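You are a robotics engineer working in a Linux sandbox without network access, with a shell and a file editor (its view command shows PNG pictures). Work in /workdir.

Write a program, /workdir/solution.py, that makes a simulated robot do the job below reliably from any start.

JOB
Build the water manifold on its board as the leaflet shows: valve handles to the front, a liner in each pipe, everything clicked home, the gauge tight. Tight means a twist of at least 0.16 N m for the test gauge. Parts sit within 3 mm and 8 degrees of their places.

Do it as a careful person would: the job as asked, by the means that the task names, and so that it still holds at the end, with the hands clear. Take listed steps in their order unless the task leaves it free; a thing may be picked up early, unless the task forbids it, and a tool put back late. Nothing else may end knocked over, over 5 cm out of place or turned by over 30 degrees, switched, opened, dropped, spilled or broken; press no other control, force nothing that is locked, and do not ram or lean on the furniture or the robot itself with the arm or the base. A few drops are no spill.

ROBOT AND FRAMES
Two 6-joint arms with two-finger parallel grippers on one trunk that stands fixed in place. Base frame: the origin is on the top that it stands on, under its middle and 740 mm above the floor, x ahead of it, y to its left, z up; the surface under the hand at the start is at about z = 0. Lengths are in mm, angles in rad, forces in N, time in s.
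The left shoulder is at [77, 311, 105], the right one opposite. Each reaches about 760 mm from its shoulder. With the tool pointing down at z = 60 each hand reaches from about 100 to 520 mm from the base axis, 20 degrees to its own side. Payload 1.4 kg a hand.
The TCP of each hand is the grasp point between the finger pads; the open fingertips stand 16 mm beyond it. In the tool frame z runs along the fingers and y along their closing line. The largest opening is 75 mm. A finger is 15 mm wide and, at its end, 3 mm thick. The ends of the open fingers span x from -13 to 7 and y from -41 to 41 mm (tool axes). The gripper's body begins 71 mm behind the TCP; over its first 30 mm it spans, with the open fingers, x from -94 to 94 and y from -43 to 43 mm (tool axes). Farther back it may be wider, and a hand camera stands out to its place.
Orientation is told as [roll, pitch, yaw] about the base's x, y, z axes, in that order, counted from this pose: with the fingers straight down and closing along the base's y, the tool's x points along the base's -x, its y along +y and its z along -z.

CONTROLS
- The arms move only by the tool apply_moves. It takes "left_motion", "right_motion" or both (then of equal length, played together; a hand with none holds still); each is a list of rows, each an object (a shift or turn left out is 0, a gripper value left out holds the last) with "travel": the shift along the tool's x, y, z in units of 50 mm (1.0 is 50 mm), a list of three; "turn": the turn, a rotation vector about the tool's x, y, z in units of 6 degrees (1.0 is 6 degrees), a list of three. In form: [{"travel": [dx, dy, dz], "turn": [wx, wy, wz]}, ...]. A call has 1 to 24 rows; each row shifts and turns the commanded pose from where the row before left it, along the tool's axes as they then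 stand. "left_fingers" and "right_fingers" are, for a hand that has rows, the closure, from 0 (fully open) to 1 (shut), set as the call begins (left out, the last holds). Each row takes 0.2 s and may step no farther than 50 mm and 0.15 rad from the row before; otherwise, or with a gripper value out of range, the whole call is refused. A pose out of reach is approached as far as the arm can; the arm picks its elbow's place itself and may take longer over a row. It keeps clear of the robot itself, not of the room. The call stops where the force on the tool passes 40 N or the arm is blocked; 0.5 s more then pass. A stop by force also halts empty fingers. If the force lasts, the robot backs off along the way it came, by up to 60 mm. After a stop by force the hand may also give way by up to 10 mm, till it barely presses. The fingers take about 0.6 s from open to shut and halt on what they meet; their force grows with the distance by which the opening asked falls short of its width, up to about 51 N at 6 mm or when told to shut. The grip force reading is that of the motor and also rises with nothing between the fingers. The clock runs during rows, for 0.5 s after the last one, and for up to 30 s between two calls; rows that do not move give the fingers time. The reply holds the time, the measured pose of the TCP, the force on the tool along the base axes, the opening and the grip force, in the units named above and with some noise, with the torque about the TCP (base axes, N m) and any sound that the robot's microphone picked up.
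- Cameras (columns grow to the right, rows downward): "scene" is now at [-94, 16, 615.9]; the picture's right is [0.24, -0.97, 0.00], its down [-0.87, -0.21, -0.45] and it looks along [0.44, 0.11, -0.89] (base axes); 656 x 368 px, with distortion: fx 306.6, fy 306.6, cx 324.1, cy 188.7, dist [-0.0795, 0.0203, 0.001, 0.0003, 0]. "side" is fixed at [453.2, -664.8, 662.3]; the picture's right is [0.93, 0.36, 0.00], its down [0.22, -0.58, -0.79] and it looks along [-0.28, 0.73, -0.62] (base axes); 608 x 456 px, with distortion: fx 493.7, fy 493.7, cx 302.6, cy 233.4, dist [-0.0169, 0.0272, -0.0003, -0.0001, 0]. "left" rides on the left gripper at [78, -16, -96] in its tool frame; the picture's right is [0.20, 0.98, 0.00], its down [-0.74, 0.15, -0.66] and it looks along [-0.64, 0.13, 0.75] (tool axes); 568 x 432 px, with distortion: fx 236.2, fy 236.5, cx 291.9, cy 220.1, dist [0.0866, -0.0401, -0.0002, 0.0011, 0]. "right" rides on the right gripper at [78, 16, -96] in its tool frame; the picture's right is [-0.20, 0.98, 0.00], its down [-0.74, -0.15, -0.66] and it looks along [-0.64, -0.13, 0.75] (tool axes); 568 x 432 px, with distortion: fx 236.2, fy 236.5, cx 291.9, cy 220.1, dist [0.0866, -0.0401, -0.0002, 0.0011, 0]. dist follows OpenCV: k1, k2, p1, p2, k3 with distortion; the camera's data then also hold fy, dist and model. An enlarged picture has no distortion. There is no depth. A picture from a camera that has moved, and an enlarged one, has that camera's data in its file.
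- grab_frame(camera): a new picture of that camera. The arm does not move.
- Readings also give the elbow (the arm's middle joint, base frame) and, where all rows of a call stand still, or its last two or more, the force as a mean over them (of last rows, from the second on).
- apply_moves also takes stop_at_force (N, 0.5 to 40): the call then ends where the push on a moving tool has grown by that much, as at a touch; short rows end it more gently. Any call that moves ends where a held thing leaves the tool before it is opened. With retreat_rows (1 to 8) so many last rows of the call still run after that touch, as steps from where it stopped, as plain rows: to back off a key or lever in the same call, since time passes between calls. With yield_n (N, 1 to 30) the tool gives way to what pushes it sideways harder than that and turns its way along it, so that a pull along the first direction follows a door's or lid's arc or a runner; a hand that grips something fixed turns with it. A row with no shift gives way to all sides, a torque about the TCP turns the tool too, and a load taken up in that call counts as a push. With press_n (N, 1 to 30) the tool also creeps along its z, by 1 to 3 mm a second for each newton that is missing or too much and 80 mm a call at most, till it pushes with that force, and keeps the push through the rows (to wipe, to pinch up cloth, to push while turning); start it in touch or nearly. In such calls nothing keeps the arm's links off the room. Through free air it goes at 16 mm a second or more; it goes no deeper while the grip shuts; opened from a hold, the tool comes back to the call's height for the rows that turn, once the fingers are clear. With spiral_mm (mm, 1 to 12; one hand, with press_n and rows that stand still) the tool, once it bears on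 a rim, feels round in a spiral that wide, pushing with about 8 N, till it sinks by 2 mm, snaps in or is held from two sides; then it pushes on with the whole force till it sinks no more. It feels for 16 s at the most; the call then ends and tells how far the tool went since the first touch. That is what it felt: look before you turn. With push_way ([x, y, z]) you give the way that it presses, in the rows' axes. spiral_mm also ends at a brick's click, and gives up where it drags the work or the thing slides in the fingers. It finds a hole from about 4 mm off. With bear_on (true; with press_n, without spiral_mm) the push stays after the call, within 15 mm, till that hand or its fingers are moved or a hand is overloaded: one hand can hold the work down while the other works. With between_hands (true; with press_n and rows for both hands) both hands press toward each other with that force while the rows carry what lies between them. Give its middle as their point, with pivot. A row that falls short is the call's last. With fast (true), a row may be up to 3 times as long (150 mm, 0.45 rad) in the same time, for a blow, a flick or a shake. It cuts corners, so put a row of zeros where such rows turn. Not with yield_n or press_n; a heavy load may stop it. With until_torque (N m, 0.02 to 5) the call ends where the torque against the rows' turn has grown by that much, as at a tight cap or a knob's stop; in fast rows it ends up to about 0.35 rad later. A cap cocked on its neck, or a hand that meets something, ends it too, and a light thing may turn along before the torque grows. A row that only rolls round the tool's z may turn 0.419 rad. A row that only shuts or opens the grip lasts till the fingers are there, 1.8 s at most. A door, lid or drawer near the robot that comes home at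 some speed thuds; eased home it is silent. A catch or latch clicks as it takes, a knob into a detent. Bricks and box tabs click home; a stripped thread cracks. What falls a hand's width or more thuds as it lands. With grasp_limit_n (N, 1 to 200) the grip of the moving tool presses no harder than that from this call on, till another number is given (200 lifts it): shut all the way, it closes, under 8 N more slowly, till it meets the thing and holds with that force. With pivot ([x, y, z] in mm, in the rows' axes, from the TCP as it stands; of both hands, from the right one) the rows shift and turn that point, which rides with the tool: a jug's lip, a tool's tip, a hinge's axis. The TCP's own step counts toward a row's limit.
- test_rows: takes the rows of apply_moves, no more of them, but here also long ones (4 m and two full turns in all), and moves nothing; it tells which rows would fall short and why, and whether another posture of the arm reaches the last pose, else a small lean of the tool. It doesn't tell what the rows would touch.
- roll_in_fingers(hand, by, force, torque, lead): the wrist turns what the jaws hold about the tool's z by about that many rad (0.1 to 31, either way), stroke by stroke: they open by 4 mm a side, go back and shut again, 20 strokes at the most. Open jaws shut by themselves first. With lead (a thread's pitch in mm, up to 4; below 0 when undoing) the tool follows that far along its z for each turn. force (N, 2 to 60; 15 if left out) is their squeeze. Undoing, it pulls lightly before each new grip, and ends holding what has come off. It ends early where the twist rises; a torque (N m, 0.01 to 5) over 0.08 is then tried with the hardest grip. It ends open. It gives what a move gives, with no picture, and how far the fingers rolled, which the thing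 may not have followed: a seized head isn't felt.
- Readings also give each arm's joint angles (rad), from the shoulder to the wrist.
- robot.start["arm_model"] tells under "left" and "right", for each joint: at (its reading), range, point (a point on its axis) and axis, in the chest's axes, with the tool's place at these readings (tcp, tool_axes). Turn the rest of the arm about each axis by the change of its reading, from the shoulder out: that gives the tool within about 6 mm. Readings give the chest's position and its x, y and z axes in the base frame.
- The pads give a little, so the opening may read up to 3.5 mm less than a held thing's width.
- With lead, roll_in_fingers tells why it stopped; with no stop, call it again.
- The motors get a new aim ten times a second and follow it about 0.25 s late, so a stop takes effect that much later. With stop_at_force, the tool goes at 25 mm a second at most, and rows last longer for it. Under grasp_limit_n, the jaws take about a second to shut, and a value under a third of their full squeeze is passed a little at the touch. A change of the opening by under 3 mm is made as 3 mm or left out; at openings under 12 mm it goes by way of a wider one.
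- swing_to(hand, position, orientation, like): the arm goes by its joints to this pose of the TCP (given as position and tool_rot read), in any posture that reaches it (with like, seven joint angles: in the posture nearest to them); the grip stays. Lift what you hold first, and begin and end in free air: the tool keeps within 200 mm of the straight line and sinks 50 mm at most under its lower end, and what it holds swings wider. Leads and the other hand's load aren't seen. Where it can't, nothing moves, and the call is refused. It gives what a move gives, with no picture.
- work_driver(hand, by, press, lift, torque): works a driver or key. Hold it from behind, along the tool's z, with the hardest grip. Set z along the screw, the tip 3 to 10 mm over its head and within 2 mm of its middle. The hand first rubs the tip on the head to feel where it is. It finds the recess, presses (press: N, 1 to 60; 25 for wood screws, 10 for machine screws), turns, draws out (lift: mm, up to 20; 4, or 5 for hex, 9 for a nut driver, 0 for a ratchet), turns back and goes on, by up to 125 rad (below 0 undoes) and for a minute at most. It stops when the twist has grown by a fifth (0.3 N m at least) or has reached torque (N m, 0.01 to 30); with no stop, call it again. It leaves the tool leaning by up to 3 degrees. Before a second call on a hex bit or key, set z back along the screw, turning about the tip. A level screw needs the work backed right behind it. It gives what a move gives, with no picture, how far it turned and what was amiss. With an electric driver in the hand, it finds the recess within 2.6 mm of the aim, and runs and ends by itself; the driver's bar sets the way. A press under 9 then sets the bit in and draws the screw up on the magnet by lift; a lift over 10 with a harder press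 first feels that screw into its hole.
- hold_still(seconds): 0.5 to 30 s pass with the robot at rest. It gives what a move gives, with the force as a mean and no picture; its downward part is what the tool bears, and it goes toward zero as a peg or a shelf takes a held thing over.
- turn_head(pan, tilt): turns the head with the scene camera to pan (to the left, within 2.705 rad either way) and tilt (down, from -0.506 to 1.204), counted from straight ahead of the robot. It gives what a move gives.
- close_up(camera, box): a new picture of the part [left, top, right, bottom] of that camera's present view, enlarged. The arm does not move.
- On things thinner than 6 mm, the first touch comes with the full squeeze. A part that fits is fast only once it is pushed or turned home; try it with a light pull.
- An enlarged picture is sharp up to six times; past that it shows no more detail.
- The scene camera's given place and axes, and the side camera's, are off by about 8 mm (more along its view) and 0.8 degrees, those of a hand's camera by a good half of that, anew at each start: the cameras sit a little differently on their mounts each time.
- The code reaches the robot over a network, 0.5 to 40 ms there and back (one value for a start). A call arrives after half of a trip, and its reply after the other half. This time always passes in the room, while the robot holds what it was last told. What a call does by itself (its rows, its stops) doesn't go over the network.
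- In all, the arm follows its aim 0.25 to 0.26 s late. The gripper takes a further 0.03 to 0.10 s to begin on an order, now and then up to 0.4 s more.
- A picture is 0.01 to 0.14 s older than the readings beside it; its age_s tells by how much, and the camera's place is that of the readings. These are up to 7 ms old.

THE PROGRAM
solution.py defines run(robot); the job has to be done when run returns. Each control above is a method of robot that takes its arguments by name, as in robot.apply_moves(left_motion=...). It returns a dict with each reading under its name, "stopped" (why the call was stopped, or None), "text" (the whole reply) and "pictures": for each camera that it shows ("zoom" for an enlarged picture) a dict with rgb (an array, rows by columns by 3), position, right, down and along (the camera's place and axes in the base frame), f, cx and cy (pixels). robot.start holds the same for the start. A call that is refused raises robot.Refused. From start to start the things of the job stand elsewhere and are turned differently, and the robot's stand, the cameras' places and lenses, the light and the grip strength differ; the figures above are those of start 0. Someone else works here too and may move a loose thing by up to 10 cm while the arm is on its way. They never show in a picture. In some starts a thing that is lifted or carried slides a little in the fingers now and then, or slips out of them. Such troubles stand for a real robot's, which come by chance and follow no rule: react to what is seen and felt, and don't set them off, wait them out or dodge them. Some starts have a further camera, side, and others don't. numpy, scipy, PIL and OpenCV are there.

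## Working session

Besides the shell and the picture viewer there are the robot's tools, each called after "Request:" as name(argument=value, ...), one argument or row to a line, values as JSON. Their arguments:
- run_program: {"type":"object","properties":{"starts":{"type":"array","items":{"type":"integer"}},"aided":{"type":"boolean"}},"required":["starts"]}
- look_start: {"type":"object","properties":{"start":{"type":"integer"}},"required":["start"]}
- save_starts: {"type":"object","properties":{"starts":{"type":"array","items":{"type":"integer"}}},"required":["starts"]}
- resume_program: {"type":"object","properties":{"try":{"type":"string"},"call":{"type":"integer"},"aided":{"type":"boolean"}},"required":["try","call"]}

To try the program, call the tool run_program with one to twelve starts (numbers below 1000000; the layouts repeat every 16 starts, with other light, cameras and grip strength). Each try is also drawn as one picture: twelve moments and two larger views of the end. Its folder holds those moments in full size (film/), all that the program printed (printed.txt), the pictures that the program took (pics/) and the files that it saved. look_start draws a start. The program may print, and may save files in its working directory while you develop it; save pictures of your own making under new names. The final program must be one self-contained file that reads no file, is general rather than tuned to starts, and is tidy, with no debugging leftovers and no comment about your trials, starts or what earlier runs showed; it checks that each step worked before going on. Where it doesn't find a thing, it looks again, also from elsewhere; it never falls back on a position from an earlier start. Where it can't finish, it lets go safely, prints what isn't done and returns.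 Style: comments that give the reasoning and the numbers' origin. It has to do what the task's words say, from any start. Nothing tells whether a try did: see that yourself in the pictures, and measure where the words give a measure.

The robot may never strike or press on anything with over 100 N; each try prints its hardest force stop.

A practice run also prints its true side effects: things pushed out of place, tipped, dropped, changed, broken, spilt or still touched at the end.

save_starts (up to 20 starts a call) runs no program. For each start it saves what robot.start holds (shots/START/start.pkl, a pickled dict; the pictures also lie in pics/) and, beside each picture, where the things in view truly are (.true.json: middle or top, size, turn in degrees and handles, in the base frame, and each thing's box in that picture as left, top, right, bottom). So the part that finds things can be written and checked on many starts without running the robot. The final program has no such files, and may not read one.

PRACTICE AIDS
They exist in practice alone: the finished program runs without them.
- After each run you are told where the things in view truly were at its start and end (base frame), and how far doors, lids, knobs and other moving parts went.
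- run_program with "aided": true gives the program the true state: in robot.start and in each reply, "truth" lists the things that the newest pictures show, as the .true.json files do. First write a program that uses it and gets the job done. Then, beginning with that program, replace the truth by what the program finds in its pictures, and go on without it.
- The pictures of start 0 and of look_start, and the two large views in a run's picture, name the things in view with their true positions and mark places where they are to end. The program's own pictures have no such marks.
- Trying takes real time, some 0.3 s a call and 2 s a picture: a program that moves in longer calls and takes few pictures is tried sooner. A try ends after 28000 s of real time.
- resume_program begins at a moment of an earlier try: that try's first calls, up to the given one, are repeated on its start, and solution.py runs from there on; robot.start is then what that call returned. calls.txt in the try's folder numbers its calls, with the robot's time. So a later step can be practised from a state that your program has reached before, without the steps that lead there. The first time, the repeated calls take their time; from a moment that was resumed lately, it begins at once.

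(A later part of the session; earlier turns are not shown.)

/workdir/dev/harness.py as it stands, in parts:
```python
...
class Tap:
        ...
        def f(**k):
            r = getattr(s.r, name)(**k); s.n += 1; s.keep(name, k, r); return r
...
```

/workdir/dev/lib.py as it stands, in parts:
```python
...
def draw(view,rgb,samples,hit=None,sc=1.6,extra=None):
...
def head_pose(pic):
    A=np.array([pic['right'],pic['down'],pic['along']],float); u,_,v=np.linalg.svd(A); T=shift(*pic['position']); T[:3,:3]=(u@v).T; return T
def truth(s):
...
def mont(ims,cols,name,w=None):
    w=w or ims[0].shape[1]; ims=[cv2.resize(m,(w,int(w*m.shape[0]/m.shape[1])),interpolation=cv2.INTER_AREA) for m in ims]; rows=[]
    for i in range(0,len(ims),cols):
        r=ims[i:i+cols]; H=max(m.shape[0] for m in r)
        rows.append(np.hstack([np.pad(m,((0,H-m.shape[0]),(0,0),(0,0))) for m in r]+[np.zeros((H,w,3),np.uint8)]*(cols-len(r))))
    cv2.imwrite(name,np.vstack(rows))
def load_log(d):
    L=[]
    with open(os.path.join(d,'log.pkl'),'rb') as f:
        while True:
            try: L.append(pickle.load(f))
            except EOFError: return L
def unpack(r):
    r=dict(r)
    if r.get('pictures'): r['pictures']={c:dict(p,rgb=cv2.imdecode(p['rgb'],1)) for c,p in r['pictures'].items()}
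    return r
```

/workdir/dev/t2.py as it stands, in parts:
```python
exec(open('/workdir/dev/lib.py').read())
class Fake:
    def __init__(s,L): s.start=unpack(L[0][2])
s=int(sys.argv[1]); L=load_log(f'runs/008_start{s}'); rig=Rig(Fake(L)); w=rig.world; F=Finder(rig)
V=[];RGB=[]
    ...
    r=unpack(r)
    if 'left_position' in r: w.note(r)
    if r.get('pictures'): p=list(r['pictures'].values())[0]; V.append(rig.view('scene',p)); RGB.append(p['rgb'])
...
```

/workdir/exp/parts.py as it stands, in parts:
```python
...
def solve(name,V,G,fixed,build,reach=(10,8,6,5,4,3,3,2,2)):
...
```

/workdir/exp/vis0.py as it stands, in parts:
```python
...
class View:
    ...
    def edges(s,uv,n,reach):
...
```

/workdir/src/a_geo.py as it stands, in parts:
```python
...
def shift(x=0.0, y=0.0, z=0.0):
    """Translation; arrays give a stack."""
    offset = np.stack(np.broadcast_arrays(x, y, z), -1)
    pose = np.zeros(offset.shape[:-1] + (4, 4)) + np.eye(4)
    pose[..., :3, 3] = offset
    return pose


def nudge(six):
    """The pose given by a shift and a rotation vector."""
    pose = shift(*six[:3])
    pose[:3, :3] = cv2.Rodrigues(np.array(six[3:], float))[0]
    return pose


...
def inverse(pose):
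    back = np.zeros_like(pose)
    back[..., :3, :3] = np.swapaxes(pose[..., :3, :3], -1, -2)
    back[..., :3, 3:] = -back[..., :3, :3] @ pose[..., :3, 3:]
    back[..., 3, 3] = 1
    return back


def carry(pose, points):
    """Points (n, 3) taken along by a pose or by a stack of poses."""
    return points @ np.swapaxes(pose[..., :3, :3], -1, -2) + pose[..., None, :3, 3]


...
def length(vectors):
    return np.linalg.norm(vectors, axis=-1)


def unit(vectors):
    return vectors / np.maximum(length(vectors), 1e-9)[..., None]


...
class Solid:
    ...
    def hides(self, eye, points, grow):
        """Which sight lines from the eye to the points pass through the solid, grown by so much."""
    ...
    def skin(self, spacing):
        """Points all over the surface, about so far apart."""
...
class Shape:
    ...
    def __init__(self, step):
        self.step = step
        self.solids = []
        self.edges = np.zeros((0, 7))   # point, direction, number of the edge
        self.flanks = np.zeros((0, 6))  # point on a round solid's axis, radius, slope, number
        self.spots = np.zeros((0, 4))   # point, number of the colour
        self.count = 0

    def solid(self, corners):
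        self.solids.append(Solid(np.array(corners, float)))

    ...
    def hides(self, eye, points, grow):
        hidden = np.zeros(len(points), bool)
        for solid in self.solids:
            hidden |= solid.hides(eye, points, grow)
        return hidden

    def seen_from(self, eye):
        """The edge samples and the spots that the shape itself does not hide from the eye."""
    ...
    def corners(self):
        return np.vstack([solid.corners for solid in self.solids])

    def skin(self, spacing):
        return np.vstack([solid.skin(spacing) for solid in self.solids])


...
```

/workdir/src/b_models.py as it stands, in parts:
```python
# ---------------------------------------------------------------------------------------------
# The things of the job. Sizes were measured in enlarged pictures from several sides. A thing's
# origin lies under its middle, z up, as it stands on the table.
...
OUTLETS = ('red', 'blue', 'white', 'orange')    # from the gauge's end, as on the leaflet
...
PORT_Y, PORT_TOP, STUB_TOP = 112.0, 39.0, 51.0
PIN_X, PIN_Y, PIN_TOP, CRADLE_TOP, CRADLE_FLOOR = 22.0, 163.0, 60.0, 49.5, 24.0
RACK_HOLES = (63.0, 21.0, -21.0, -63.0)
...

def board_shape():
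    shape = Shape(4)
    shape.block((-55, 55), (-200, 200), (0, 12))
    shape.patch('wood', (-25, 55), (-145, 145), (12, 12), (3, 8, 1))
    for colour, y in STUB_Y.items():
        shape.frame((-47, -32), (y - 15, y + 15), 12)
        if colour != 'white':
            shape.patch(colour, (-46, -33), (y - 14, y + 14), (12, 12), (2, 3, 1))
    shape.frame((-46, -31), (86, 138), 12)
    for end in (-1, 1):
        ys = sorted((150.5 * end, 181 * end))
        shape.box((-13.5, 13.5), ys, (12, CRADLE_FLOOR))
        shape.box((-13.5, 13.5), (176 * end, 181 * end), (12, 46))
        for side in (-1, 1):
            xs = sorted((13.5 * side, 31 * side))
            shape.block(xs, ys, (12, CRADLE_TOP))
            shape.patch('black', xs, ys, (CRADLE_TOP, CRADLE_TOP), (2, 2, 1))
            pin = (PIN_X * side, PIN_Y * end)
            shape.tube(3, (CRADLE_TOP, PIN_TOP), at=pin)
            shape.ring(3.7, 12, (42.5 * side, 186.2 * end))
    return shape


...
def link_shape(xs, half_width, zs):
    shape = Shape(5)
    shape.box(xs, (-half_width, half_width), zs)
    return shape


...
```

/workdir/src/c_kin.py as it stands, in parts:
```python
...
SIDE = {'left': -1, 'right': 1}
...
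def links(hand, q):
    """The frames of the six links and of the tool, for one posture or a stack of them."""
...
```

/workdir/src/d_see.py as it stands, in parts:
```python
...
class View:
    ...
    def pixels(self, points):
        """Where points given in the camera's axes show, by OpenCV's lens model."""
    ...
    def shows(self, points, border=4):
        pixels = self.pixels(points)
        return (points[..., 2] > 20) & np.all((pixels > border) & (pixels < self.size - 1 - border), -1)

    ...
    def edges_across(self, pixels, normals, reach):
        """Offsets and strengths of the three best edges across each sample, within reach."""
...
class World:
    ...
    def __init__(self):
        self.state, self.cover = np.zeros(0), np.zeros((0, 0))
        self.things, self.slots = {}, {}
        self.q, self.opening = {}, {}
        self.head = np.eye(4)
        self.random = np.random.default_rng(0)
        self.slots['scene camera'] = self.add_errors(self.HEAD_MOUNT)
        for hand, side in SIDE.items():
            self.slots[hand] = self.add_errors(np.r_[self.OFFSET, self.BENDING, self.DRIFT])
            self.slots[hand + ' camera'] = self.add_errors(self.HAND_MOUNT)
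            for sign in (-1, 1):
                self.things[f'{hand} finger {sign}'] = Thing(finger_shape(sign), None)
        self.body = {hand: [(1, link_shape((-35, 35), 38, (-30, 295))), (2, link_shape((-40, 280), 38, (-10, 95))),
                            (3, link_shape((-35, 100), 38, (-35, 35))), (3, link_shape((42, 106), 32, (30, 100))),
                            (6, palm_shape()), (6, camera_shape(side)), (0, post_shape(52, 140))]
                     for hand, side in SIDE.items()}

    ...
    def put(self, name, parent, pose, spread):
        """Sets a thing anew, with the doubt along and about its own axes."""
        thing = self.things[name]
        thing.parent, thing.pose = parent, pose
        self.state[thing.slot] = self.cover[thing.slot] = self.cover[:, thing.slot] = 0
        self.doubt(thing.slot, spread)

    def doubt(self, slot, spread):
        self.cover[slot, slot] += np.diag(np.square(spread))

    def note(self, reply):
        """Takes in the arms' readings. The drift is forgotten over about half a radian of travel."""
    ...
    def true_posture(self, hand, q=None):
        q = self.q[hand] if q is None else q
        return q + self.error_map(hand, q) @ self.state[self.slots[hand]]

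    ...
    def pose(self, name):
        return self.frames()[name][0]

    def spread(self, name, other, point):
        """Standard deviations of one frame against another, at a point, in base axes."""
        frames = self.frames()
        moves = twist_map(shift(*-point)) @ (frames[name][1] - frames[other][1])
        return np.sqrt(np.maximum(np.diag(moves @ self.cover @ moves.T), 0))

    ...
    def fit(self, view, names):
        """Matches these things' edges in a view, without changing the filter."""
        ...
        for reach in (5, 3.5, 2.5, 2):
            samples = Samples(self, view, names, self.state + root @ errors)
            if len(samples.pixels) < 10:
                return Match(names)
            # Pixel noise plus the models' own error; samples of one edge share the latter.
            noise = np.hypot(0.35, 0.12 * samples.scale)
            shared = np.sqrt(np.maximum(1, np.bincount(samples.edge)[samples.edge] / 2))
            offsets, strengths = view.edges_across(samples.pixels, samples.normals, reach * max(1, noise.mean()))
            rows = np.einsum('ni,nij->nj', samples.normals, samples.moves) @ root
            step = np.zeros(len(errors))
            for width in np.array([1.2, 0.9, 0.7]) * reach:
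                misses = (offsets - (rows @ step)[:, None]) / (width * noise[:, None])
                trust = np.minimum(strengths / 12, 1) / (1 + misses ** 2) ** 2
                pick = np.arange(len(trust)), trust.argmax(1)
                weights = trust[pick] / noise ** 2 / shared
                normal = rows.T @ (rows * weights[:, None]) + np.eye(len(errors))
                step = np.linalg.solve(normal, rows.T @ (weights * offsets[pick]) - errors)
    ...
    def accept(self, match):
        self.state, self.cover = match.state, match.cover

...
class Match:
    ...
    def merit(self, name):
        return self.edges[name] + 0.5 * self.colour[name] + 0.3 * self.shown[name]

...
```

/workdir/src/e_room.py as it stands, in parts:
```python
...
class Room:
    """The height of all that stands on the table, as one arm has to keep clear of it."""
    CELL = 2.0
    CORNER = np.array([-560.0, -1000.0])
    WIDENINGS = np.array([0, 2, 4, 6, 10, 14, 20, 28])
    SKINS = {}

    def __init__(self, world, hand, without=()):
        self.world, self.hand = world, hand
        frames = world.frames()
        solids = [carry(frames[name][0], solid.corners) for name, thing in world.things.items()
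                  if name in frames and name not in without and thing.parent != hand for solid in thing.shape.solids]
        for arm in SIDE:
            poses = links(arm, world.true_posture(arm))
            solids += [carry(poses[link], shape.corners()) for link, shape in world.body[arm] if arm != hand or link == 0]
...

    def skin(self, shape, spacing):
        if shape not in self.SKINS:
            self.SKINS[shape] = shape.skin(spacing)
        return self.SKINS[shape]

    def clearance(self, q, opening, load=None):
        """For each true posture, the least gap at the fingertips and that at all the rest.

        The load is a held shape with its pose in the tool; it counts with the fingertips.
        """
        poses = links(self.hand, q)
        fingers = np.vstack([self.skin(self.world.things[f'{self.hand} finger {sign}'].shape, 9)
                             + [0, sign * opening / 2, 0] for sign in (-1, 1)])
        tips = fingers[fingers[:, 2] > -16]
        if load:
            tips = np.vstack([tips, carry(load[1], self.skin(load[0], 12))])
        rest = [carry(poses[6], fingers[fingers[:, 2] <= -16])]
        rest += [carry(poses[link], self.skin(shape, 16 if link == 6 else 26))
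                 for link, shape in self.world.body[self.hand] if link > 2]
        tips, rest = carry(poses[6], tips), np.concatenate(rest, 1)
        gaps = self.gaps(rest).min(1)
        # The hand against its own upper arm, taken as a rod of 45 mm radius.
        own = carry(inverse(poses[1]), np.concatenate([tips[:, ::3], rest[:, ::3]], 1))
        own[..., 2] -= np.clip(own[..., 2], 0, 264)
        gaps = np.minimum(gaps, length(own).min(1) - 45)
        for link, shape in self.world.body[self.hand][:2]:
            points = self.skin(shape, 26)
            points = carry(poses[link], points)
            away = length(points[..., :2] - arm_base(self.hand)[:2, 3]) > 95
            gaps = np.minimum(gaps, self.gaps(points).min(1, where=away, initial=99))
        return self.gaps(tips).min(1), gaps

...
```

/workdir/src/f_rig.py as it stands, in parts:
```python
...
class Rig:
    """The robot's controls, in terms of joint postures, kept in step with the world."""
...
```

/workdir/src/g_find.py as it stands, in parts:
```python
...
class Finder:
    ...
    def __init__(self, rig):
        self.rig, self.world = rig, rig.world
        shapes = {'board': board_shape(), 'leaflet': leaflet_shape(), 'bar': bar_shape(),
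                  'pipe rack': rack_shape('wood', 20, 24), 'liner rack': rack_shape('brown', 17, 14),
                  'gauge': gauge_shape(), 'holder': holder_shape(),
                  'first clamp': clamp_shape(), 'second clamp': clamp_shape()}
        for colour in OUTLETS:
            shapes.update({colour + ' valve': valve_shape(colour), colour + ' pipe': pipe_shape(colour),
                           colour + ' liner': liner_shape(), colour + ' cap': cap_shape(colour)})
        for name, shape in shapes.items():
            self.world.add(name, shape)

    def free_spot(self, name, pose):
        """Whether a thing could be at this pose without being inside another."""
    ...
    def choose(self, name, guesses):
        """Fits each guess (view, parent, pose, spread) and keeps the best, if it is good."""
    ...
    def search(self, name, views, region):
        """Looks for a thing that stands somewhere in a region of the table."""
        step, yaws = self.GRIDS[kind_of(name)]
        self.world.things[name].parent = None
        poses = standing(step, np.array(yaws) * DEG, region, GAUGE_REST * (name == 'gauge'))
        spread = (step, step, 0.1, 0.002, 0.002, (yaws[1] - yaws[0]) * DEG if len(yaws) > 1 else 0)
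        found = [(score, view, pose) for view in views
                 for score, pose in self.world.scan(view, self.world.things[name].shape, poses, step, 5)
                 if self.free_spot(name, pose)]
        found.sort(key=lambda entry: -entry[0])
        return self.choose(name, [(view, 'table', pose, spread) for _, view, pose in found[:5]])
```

View /workdir/view/m.png

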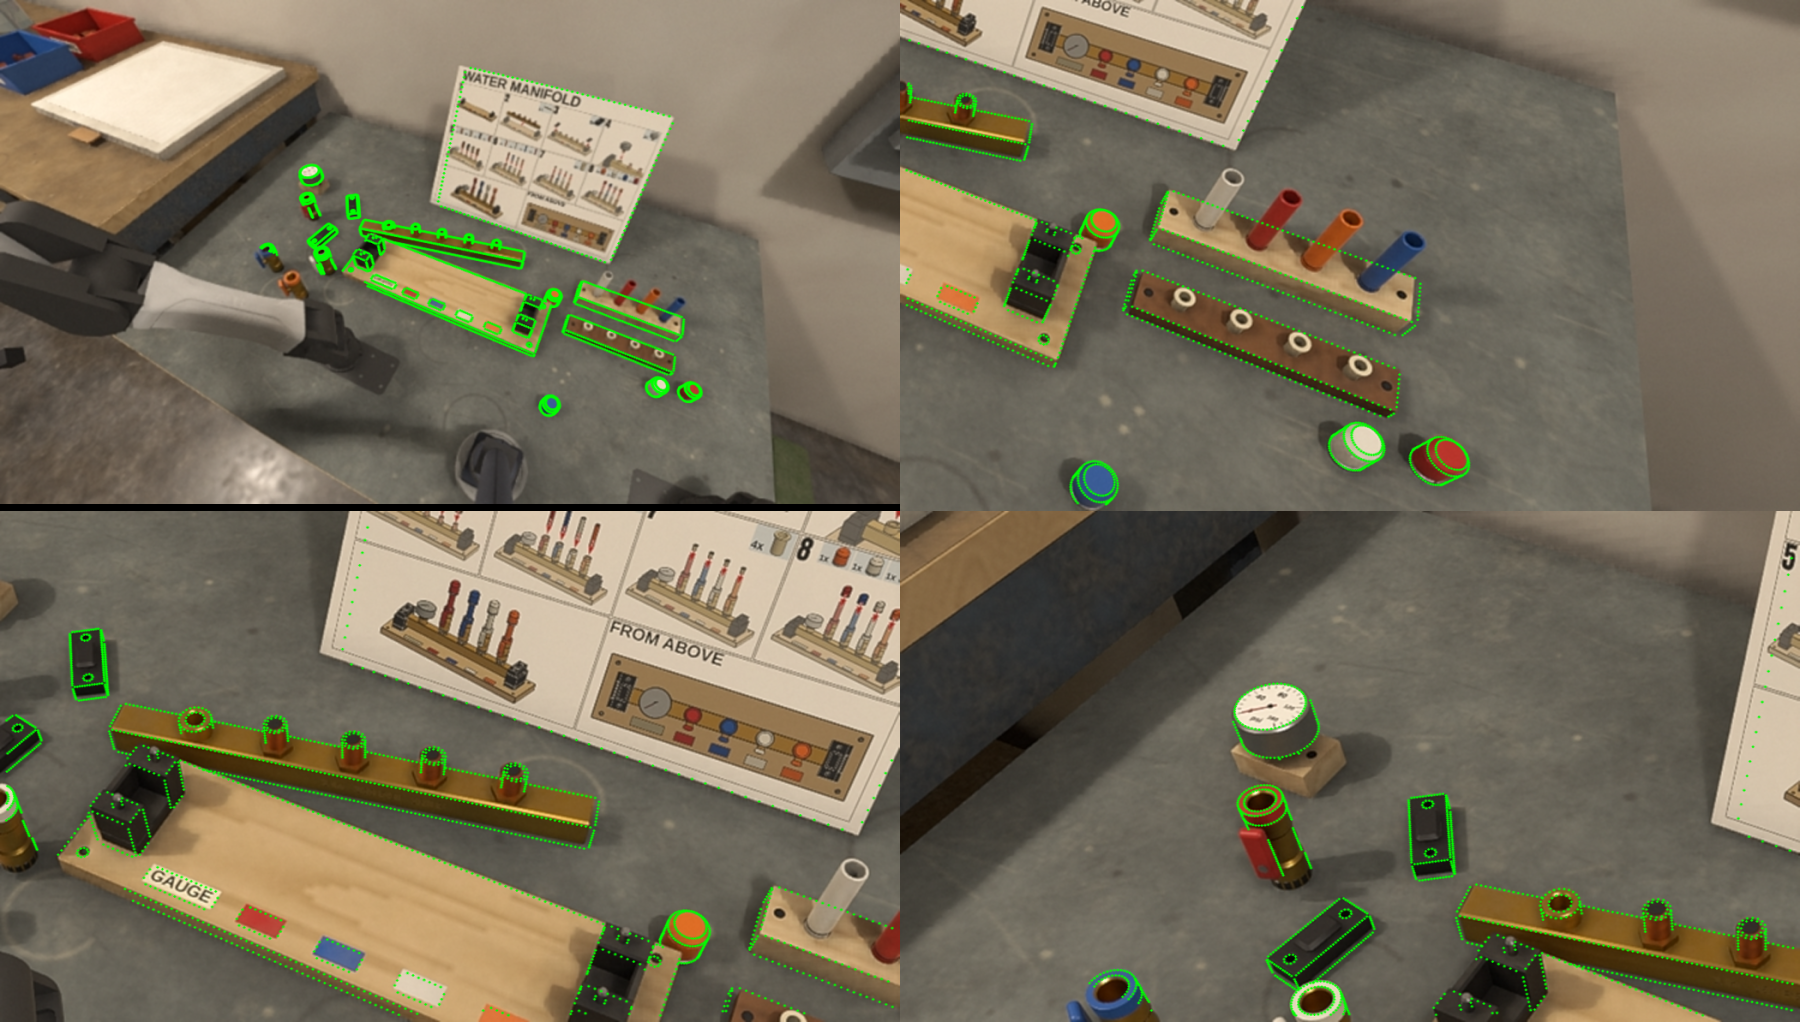

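```bash
cd /workdir; python3 - <<'E'
s=open('src/d_see.py').read()
s=s.replace("return self.edges[name] + 0.5 * self.colour[name] + 0.3 * self.shown[name]","return self.edges[name] + 0.5 * self.colour[name] + 0.3 * self.shown[name] - 0.02 * self.strain")
s=s.replace("(1, link_shape((-35, 35), 38, (-30, 295)))","(1, link_shape((-28, 28), 32, (-25, 295)))")
open('src/d_see.py','w').write(s)
s=open('src/g_find.py').read()
s=s.replace("spread = (step, step, 0.1,","spread = (1.5 * step, 1.5 * step, 0.1,")
s=s.rstrip('\n')+'''

    def in_holder(self, name, views, guesses):
        """Looks for a thing in the holes of a rack."""
        spread = (0.5, 0.5, 0.3, 0.01, 0.01, 0)
        rack = self.world.pose(guesses[0][0])
        view = max(views, key=lambda v: v.focal[0] * self.share_in(v, carry(rack, self.world.things[guesses[0][0]].shape.corners())))
        return self.choose(name, [(view, parent, pose, spread) for parent, pose in guesses if self.free_spot(name, rack @ pose)])

    def share_in(self, view, points):
        return view.shows(carry(inverse(self.world.pose(view.camera + ' camera')), points)).mean()

    def settle_view(self, view, without=()):
        """Fixes the camera by all known things that the view shows as expected."""
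        world, frames = self.world, self.world.frames()
        names = [name for name, thing in world.things.items()
                 if name in frames and thing.slot and name not in without and name != 'leaflet'
                 and self.share_in(view, carry(frames[name][0], world.skin(name))) > 0.1]
        for _ in range(2):
            if not names:
                return False
            match = world.fit(view, names)
            sound = [name for name in names if match.edges[name] > 0.35 and match.colour[name] > 0.35]
            if all(name in sound or match.shown[name] < 0.2 for name in names):
                break
            names = sound
        if sound:
            world.accept(match)
        return bool(sound)

'''
open('src/g_find.py','w').write(s)
s=open('src/d_see.py').read()
s=s.replace('''    def spread(self, name, other''','''    def skin(self, name):
        return self.things[name].shape.skin(16)

    def spread(self, name, other''')
open('src/d_see.py','w').write(s)
s=open('src/a_geo.py').read()
s=s.replace('''        return np.vstack([solid.skin(spacing) for solid in self.solids])''','''        if spacing not in self.skins:
            self.skins[spacing] = np.vstack([solid.skin(spacing) for solid in self.solids])
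        return self.skins[spacing]''').replace("        self.count = 0\n","        self.count = 0\n        self.skins = {}\n")
open('src/a_geo.py','w').write(s)
s=open('src/e_room.py').read()
s=s.replace('''    def skin(self, shape, spacing):
        if shape not in self.SKINS:
            self.SKINS[shape] = shape.skin(spacing)
        return self.SKINS[shape]

''','').replace("    SKINS = {}\n","")
s=s.replace("self.skin(self.world.things[f'{self.hand} finger {sign}'].shape, 9)","self.world.things[f'{self.hand} finger {sign}'].shape.skin(9)").replace("self.skin(load[0], 12)","load[0].skin(12)").replace("self.skin(shape, 16 if link == 6 else 26)","shape.skin(16 if link == 6 else 26)")
s=s.replace("""            points = self.skin(shape, 26)
            points = carry(poses[link], points)""","            points = carry(poses[link], shape.skin(26))")
open('src/e_room.py','w').write(s)
E
cat > dev/snap.py <<'E'
# snapshots of accepted fits, for model calibration
SNAPS=[]
def snap(w,view,rgb,names,tag):
    fr=w.frames(); cam=view.camera
    SNAPS.append(dict(cam=cam,rgb=cv2.imencode('.png',rgb)[1],focal=view.focal,centre=view.centre,bend=view.bend,table=view.table,
      camkey=(tag,cam,tuple(w.q[cam].round(4)) if cam in SIDE else tuple(w.head[:3,2].round(2))),C=fr[cam+' camera'][0],
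      things={n:(fr[n][0],(tag,n,w.things[n].parent,w.things[n].pose.tobytes(),tuple(w.q[w.things[n].parent].round(4)) if w.things[n].parent in SIDE else 0),w.things[n].parent) for n in names},
      poses={n:fr[n][0] for n in fr}, q={h:w.true_posture(h) for h in SIDE}))
E
cat > dev/t3.py <<'E'
exec(open('/workdir/dev/lib.py').read()); exec(open('/workdir/dev/snap.py').read())
_V=View
class View(_V):
    def __init__(s,c,p,t): _V.__init__(s,c,p,t); s.table=t; s.raw=p['rgb']
class Fake:
    def __init__(s,L): s.start=unpack(L[0][2])
for s in (0,2,10,14):
    L=load_log(f'runs/008_start{s}'); rig=Rig(Fake(L)); w=rig.world; F=Finder(rig)
    for h in SIDE: w.accept(w.fit(rig.view(h,rig.robot.start['pictures'][h]),[f'{h} finger {i}' for i in(-1,1)]))
    V=[]
    for n,k,r in L[1:14]:
        r=unpack(r)
        if 'left_position' in r: w.note(r)
        if r.get('pictures'): V.append(rig.view('scene',list(r['pictures'].values())[0]))
    V=V[1:]
    F.search('board',V[:1],(150,450,-350,350)); by=w.pose('board')[1,3]; print(s,w.pose('board')[:3,3])
    for v in V[1:]: F.settle_view(v)
    F.search('leaflet',V[:1],(330,560,by-200,by+200)); F.search('bar',V[:1],(250,500,by-200,by+200))
    for n in ['pipe rack','liner rack']+[c+' cap' for c in OUTLETS]: F.search(n,V[1:5],(40,540,by-580,by-150))
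    for n in ['gauge']+[c+' valve' for c in OUTLETS]+['first clamp','second clamp']: F.search(n,V[3:],(40,540,by+100,by+580))
    w.put('holder','table',w.pose('gauge')@shift(z=-8),(1,1,0,0,0,.02))
    for c in OUTLETS:
        F.in_holder(c+' pipe',V,[('pipe rack',shift(0,y,6)) for y in RACK_HOLES]); F.in_holder(c+' liner',V,[('liner rack',shift(0,y,8)) for y in RACK_HOLES])
    print([n for n,t in w.things.items() if not t.parent])
    names=[n for n,t in w.things.items() if t.parent and t.slot]
    for v in V: snap(w,v,v.raw,names,s)
    if s==0:
        for n in names:
            if w.things[n].parent=='table': w.doubt(w.things[n].slot,(2,2,0,0,0,.02))
        for d in ('005','006'):
            for k,(pic,r) in pickle.load(open(f'runs/{d}_start0/pics.pkl','rb')).items():
                if k[0] in 'sfg': continue
                w.note(r); h=min(SIDE,key=lambda h:length(w.pose(h+' camera')[:3,3]-pic['position']))
                v=rig.view(h,pic); ok=F.settle_view(v); print(k,h,ok,end='; ')
                if ok: snap(w,v,v.raw,names,s)
pickle.dump(SNAPS,open('dev/snaps1.pkl','wb'))
E
cat > dev/calib.py <<'E'
# calib.py snaps.pkl... : bundle adjustment of the literals in the shape functions
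exec(open('/workdir/dev/lib.py').read())
import re,scipy.sparse as sp,scipy.sparse.linalg as spl
from scipy.spatial import cKDTree
exec(open('/workdir/dev/calib_par.py').read())
SRC=open('/workdir/src/b_models.py').read()
def build(kind,vals):
    fn,args=KINDS[kind]; src=SRC; a=src.index('def '+fn); b=src.index('\n\n\n',a); body=src[a:b]; head=src[:src.index('def board_shape')]
    ns=dict(globals()); exec(head,ns); args=list(args)
    lit={k:v for (kk,k),v in vals.items() if kk==kind}
    for k,v in lit.items():
        if k[0].isalpha():
            if k.startswith('arg'): args[int(k[3:])]=v
            elif k=='STUB0': ns['STUB_Y']={c:y+v for c,y in ns['STUB_Y'].items()}
            elif k=='STUBP': ns['STUB_Y']={c:y-i*v for i,(c,y) in enumerate(ns['STUB_Y'].items())}
            else: ns[k]=v
    def sub(m): return repr(float(lit[m.group(0)])) if m.group(0) in lit else m.group(0)
    body='\n'.join(l if re.search(r'Shape\(|patch|paint|def |"""|#',l) else re.sub(r'(?<![\w.])\d+\.?\d*(?![\w.])',sub,l) for l in body.split('\n'))
    exec(body,ns); return ns[fn](*args)
def kindof(n): return n if n in KINDS else n.split()[-1]
def init(kind,k):
    if k.startswith('arg'): return float(KINDS[kind][1][int(k[3:])])
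    return 0.0 if k in('STUB0','STUBP') else float(globals()[k]) if k[0].isalpha() else float(k)
PAR=[(kind,k) for kind in PARS for k in PARS[kind].split()]; v0=np.array([init(*p) for p in PAR]); val=v0.copy()
S=[s for f in sys.argv[1:] if f.endswith('.pkl') for s in pickle.load(open(f,'rb'))]
W=World(); FING={n:t.shape for n,t in W.things.items()}
for s in S:
    v=View(s['cam'],dict(rgb=cv2.imdecode(s['rgb'],1),f=s['focal'][0],fy=s['focal'][1],cx=s['centre'][0],cy=s['centre'][1],dist=s['bend']),s['table']); v.rgb=None; s['v']=v
CK={}; TK={}
for s in S:
    CK.setdefault(s['camkey'],[len(CK),s['C'],np.zeros(6)])
    for n,(T,key,par) in s['things'].items(): TK.setdefault(key,[len(TK),T,np.zeros(6),par])
nP,nC=len(PAR),len(CK); N=nP+6*nC+6*len(TK)
sig=np.r_[np.full(nP,3.),np.tile([4,4,4,.015,.015,.015],nC),np.concatenate([[3,3,.03,3e-4,3e-4,.06] if t[3]=='table' else [3,3,2 if t[3] in SIDE or ZFREE else .1,.03,.03,.06] for t in TK.values()])]
def full(sh,eye):
    so,sh.solids=sh.solids,[]; e=sh.seen_from(eye)[0]; sh.solids=so; return e
for it,reach in enumerate(REACH):
    vals=dict(zip(PAR,val)); SH={k:build(k,vals) for k in KINDS}
    DS={}
    for i,p in enumerate(PAR):
        for d in(1e-3,-1e-3):
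            sh=build(p[0],{**vals,p:vals[p]+d})
            if len(sh.edges)==len(SH[p[0]].edges) and len(sh.flanks)==len(SH[p[0]].flanks): DS[i]=(sh,d); break
    H=np.eye(N); x=np.r_[val-v0,np.concatenate([c[2] for c in CK.values()]),np.concatenate([t[2] for t in TK.values()])]/sig; g=-x.copy(); ST={}
    for s in S:
        v=s['v']; ci,C0,cx=CK[s['camkey']]; C=C0@nudge(cx); Ci=inverse(C)
        TT={n:TK[k][1]@nudge(TK[k][2]) for n,(T,k,_) in s['things'].items()}
        scr=[(n,SH[kindof(n)],TT.get(n,T),-.15) for n,T in s['poses'].items() if kindof(n) in SH]+[(n,FING[n],C@inverse(s['C'])@s['poses'][n] if n.startswith(s['cam']) else s['poses'][n],1) for n in FING]
        for h in SIDE: ps=links(h,s['q'][h]); scr+=[(h,sh,ps[l],3) for j,(l,sh) in enumerate(W.body[h]) if j!=5]
        s['dr']=[]
        for n,T in TT.items():
            kind=kindof(n); eye=(inverse(T)@C)[:3,3]
            if not v.shows(carry(Ci@T,SH[kind].corners())).any() and kind not in('board','bar'): continue
            e=SH[kind].seen_from(eye)[0]; e=e[v.shows(carry(Ci@T,e[:,:3]))]
            for m,sh,P,gr in scr:
                if m!=n and len(e): e=e[~sh.hides((inverse(P)@C)[:3,3],carry(inverse(P)@T,e[:,:3]),gr)]
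            if len(e)<5: continue
            X=carry(Ci@T,e[:,:3]); u=v.pixels(X); D=np.stack([(v.pixels(X+.01*a)-u)/.01 for a in np.eye(3)],-1); Rr=(Ci@T)[:3,:3]
            al=(D@(e[:,3:6]@Rr.T)[...,None])[...,0]; sc=v.focal[0]/length(X); nn=unit(al)[:,::-1]*[-1,1]; gc=np.einsum('ni,nij->nj',nn,D); gt=gc@Rr
            noise=np.hypot(.35,.12*sc); off,st=v.edges_across(u,nn,reach*max(1,noise.mean()))
            tr=np.minimum(st/12,1)/(1+(off/(.7*reach*noise[:,None]))**2)**2; pk=np.arange(len(u)),tr.argmax(1); grp=e[:,6].astype(int)
            wt=tr[pk]/noise**2/np.sqrt(np.maximum(1,np.bincount(grp)[grp]/2))*(length(al)>.15*sc); r=off[pk]
            idx=[i for i in DS if PAR[i][0]==kind]; F0=full(SH[kind],eye); j=cKDTree(F0[:,:3]).query(e[:,:3])[1]; JP=[]
            for i in idx:
                F1=full(DS[i][0],eye); JP.append(((F1[j,:3]-F0[j,:3])*gt).sum(1)/DS[i][1] if len(F1)==len(F0) else 0*r)
            ti=TK[s['things'][n][1]][0]; cols=np.r_[idx,nP+6*ci+np.arange(6),nP+6*nC+6*ti+np.arange(6)].astype(int)
            J=np.c_[np.array(JP).T.reshape(len(r),-1),-gc,-np.cross(X,gc),gt,np.cross(e[:,:3],gt)]*sig[cols]
            H[np.ix_(cols,cols)]+=J.T@(J*wt[:,None]); g[cols]+=J.T@(wt*r)
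            hit=(st[pk]>0)&(abs(r)<2.2*noise); s['dr'].append((u,hit))
            if sc.mean()>MINSC:
                for q in np.unique(grp): a=ST.setdefault((kind,q),[0,0,e[grp==q,:3].mean(0)]); a[0]+=hit[grp==q].sum(); a[1]+=(grp==q).sum()
    dx=np.linalg.solve(H,g)*sig; val=val+dx[:nP]
    for c in CK.values(): c[2]=c[2]+dx[nP+6*c[0]:][:6]
    for t in TK.values(): t[2]=t[2]+dx[nP+6*nC+6*t[0]:][:6]
sd=np.sqrt(np.diag(np.linalg.inv(H)))[:nP]*3
for kind in PARS:
    print(kind,'hit %.2f'%(sum(a[0] for k,a in ST.items() if k[0]==kind)/max(1,sum(a[1] for k,a in ST.items() if k[0]==kind))),' '.join('%s->%.2f(%.2f)'%(p[1],val[i],sd[i]) for i,p in enumerate(PAR) if p[0]==kind))
    if kind in SHOW: print('    ',' '.join('%d:%.1f'%(k[1],a[0]/a[1]) for k,a in sorted(ST.items()) if k[0]==kind))
pickle.dump([(s['rgb'],s['dr'],s['cam']) for s in S],open('/workdir/dev/calib_draw.pkl','wb'))
pickle.dump((CK,TK),open('/workdir/dev/calib_out.pkl','wb'))
E
cat > dev/calib_par.py <<'E'
KINDS={'board':('board_shape',()),'bar':('bar_shape',()),'clamp':('clamp_shape',()),'gauge':('gauge_shape',()),'holder':('holder_shape',()),'valve':('valve_shape',('red',)),'pipe':('pipe_shape',('red',)),
 'liner':('liner_shape',()),'cap':('cap_shape',('red',)),'pipe rack':('rack_shape',('wood',20,24)),'liner rack':('rack_shape',('brown',17,14)),'leaflet':('leaflet_shape',())}
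PARS={'board':'55 200 12 47 32 15 46 86 138 150.5 181 13.5 CRADLE_TOP 3.7 42.5 186.2 STUB0 STUBP PIN_X PIN_Y','bar':'13 25 7.9 6 11.5 6.7 PORT_TOP PORT_Y STUB0 STUBP','clamp':'30 12 15 3.5 PIN_X',
 'gauge':'25 23.5 22.5','holder':'25 22','valve':'12.7 11.5 13 58 9.3 22 7','pipe':'7.9 6','liner':'5.87 7.6 4.5','cap':'13 26.8 31 9.9 5','pipe rack':'97 arg1 arg2','liner rack':'97 arg1 arg2','leaflet':'200 28 300'}
REACH=(12,8,6,4,3,3,2.5); SHOW=('clamp','cap','valve','gauge','bar','board'); MINSC=1.0; ZFREE=False
E
cat > dev/cd.py <<'E'
exec(open('/workdir/dev/lib.py').read())
D=pickle.load(open('/workdir/dev/calib_draw.pkl','rb')); ims=[]
class O: pass
for i in map(int,sys.argv[1:]):
    rgb,dr,cam=D[i]; o=O(); o.pixels=np.vstack([d[0] for d in dr]); ims.append(draw(None,cv2.imdecode(rgb,1),o,np.concatenate([d[1] for d in dr])))
mont(ims,2,'/workdir/view/m.png',900)
E
time python3 dev/t3.py; time python3 dev/calib.py dev/snaps1.pkl
```

```text
0 [249.592 139.225   0.001]
['red liner', 'blue liner', 'white liner', 'orange liner']
left0 left True; left1 left True; left2 left True; left3 left True; left4 left True; left5 left True; left6 left True; left7 left True; right0 right True; right1 right True; right2 right True; right3 right True; right4 right True; right5 right True; right6 right True; a left True; a_0 left False; a_1 left True; b0 left True; b left True; b_0 left True; b_1 left False; c left True; c_0 left True; d right True; d_0 right False; d_1 right True; e0 right True; e right True; e_0 right False; 2 [247.069 200.001   0.001]
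['red liner', 'blue liner', 'white liner', 'orange liner']
10 [272.44  146.01    0.001]
['blue liner', 'white liner', 'orange liner']
14 [ 258.145 -154.196    0.001]
['red liner', 'blue liner', 'white liner', 'orange liner']
real	1m34.551s
user	2m16.422s
sys	0m3.035s
Traceback (most recent call last):
  File "/workdir/dev/calib.py", line 38, in <module>
    vals=dict(zip(PAR,val)); SH={k:build(k,vals) for k in KINDS}
                                   ~~~~~^^^^^^^^
  File "/workdir/dev/calib.py", line 19, in build
    exec(body,ns); return ns[fn](*args)
                          ~~~~~~^^^^^^^
  File "<string>", line 9, in leaflet_shape
TypeError: 'float' object cannot be interpreted as an integer

real	0m0.722s
user	0m0.823s
sys	0m0.076s
```

```bash
cd /workdir; sed -i 's/Shape\\(|patch|paint|def /Shape\\(|patch|paint|range|def /' dev/calib.py; export OMP_NUM_THREADS=1; time python3 dev/calib.py dev/snaps1.pkl; python3 dev/cd.py 8 22 23 24 27 28 29 30
```

```text
board hit 0.55 55->55.37(0.03) 200->200.89(0.05) 12->14.22(0.06) 47->46.96(0.04) 32->31.99(0.04) 15->15.01(0.02) 46->46.14(0.05) 86->86.22(0.07) 138->138.88(0.08) 150.5->150.96(0.03) 181->181.90(0.04) 13.5->13.24(0.03) CRADLE_TOP->52.15(0.07) 3.7->3.25(0.04) 42.5->42.73(0.05) 186.2->187.04(0.06) STUB0->0.10(0.05) STUBP->0.28(0.02) PIN_X->22.19(0.04) PIN_Y->163.70(0.05)
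     0:0.5 2:0.9 3:0.6 4:0.9 5:0.5 6:0.7 7:0.7 8:0.1 9:0.2 10:0.0 11:0.3 12:0.7 13:0.7 14:0.8 15:0.7 16:0.9 17:0.6 18:0.9 19:1.0 20:0.8 21:0.6 22:0.8 23:0.6 24:0.8 25:0.6 26:0.8 27:0.5 28:0.7 29:0.6 30:0.6 31:0.7 32:0.0 34:0.7 35:0.2 36:0.7 37:0.5 38:0.8 39:0.0 40:0.3 41:0.4 42:0.1 43:0.7 44:0.5 45:0.5 46:0.4 47:0.0 49:0.5 51:0.7 52:0.5 53:0.6 54:0.5 55:0.4 56:0.6 57:0.3 58:0.6 59:0.2 60:0.6 61:0.4 62:0.7 63:0.0 64:1.0 65:0.0 66:0.6 67:0.5 68:0.8 69:0.2 70:0.2 71:0.1 72:0.4 73:0.0 74:0.5 75:0.4 76:0.6 77:0.6 79:0.5 81:0.6 82:0.6 83:0.6 84:0.7 85:0.3 86:0.3 87:0.5 88:0.1 89:0.6 90:0.5 91:0.3
bar hit 0.70 13->12.77(0.02) 25->23.33(0.04) 7.9->7.63(0.02) 6->5.64(0.03) 11.5->11.28(0.04) 6.7->6.32(0.05) PORT_TOP->38.09(0.07) PORT_Y->111.61(0.06) STUB0->-0.35(0.06) STUBP->0.08(0.02)
     0:0.8 3:0.8 4:0.8 5:0.7 6:0.7 7:0.8 8:0.9 9:0.1 10:1.0 12:0.7 13:0.5 14:0.2 15:0.6 16:0.7 17:0.9 18:0.2 19:0.9 20:0.8 21:0.8 22:0.3 23:0.8 24:0.8 25:0.9 26:0.2 27:0.9 28:0.6 29:0.7 30:0.7 31:0.7
clamp hit 0.75 30->29.76(0.03) 12->11.87(0.02) 15->11.99(0.05) 3.5->2.79(0.03) PIN_X->21.97(0.04)
     0:0.8 1:1.0 2:0.8 3:0.8 4:0.5 5:0.8 6:0.7 7:0.9 8:0.8 9:1.0 10:0.9 11:0.2 12:0.9 13:0.8
gauge hit 0.69 25->24.70(0.05) 23.5->23.16(0.11) 22.5->22.78(0.05)
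     2:0.5 3:0.6 4:0.7 5:0.7
holder hit 0.31 25->24.56(0.04) 22->21.62(0.11)
valve hit 0.71 12.7->12.62(0.02) 11.5->12.23(0.02) 13->13.30(0.01) 58->57.59(0.05) 9.3->8.20(0.03) 22->21.73(0.13) 7->6.98(0.33)
     0:0.5 1:0.8 2:0.4 3:0.7 4:0.7 5:0.7 6:0.8 7:0.8 8:0.7 9:0.8 10:0.6 11:0.8
pipe hit 0.64 7.9->7.44(0.01) 6->5.53(0.04)
liner hit 0.00 5.87->5.65(0.09) 7.6->7.78(0.08) 4.5->3.81(0.12)
cap hit 0.55 13->12.40(0.01) 26.8->26.92(0.14) 31->31.32(0.14) 9.9->9.54(0.02) 5->4.64(0.16)
     0:0.6 1:0.5 2:0.4 3:0.6 4:0.4 5:0.7 6:0.5
pipe rack hit 0.57 97->96.73(0.05) arg1->20.06(0.03) arg2->23.56(0.07)
liner rack hit 0.47 97->97.28(0.05) arg1->16.97(0.03) arg2->13.31(0.08)
leaflet hit 0.63 200->201.85(0.15) 28->27.15(0.08) 300->303.78(0.27)
real	0m24.580s
user	0m24.393s
sys	0m0.172s
```

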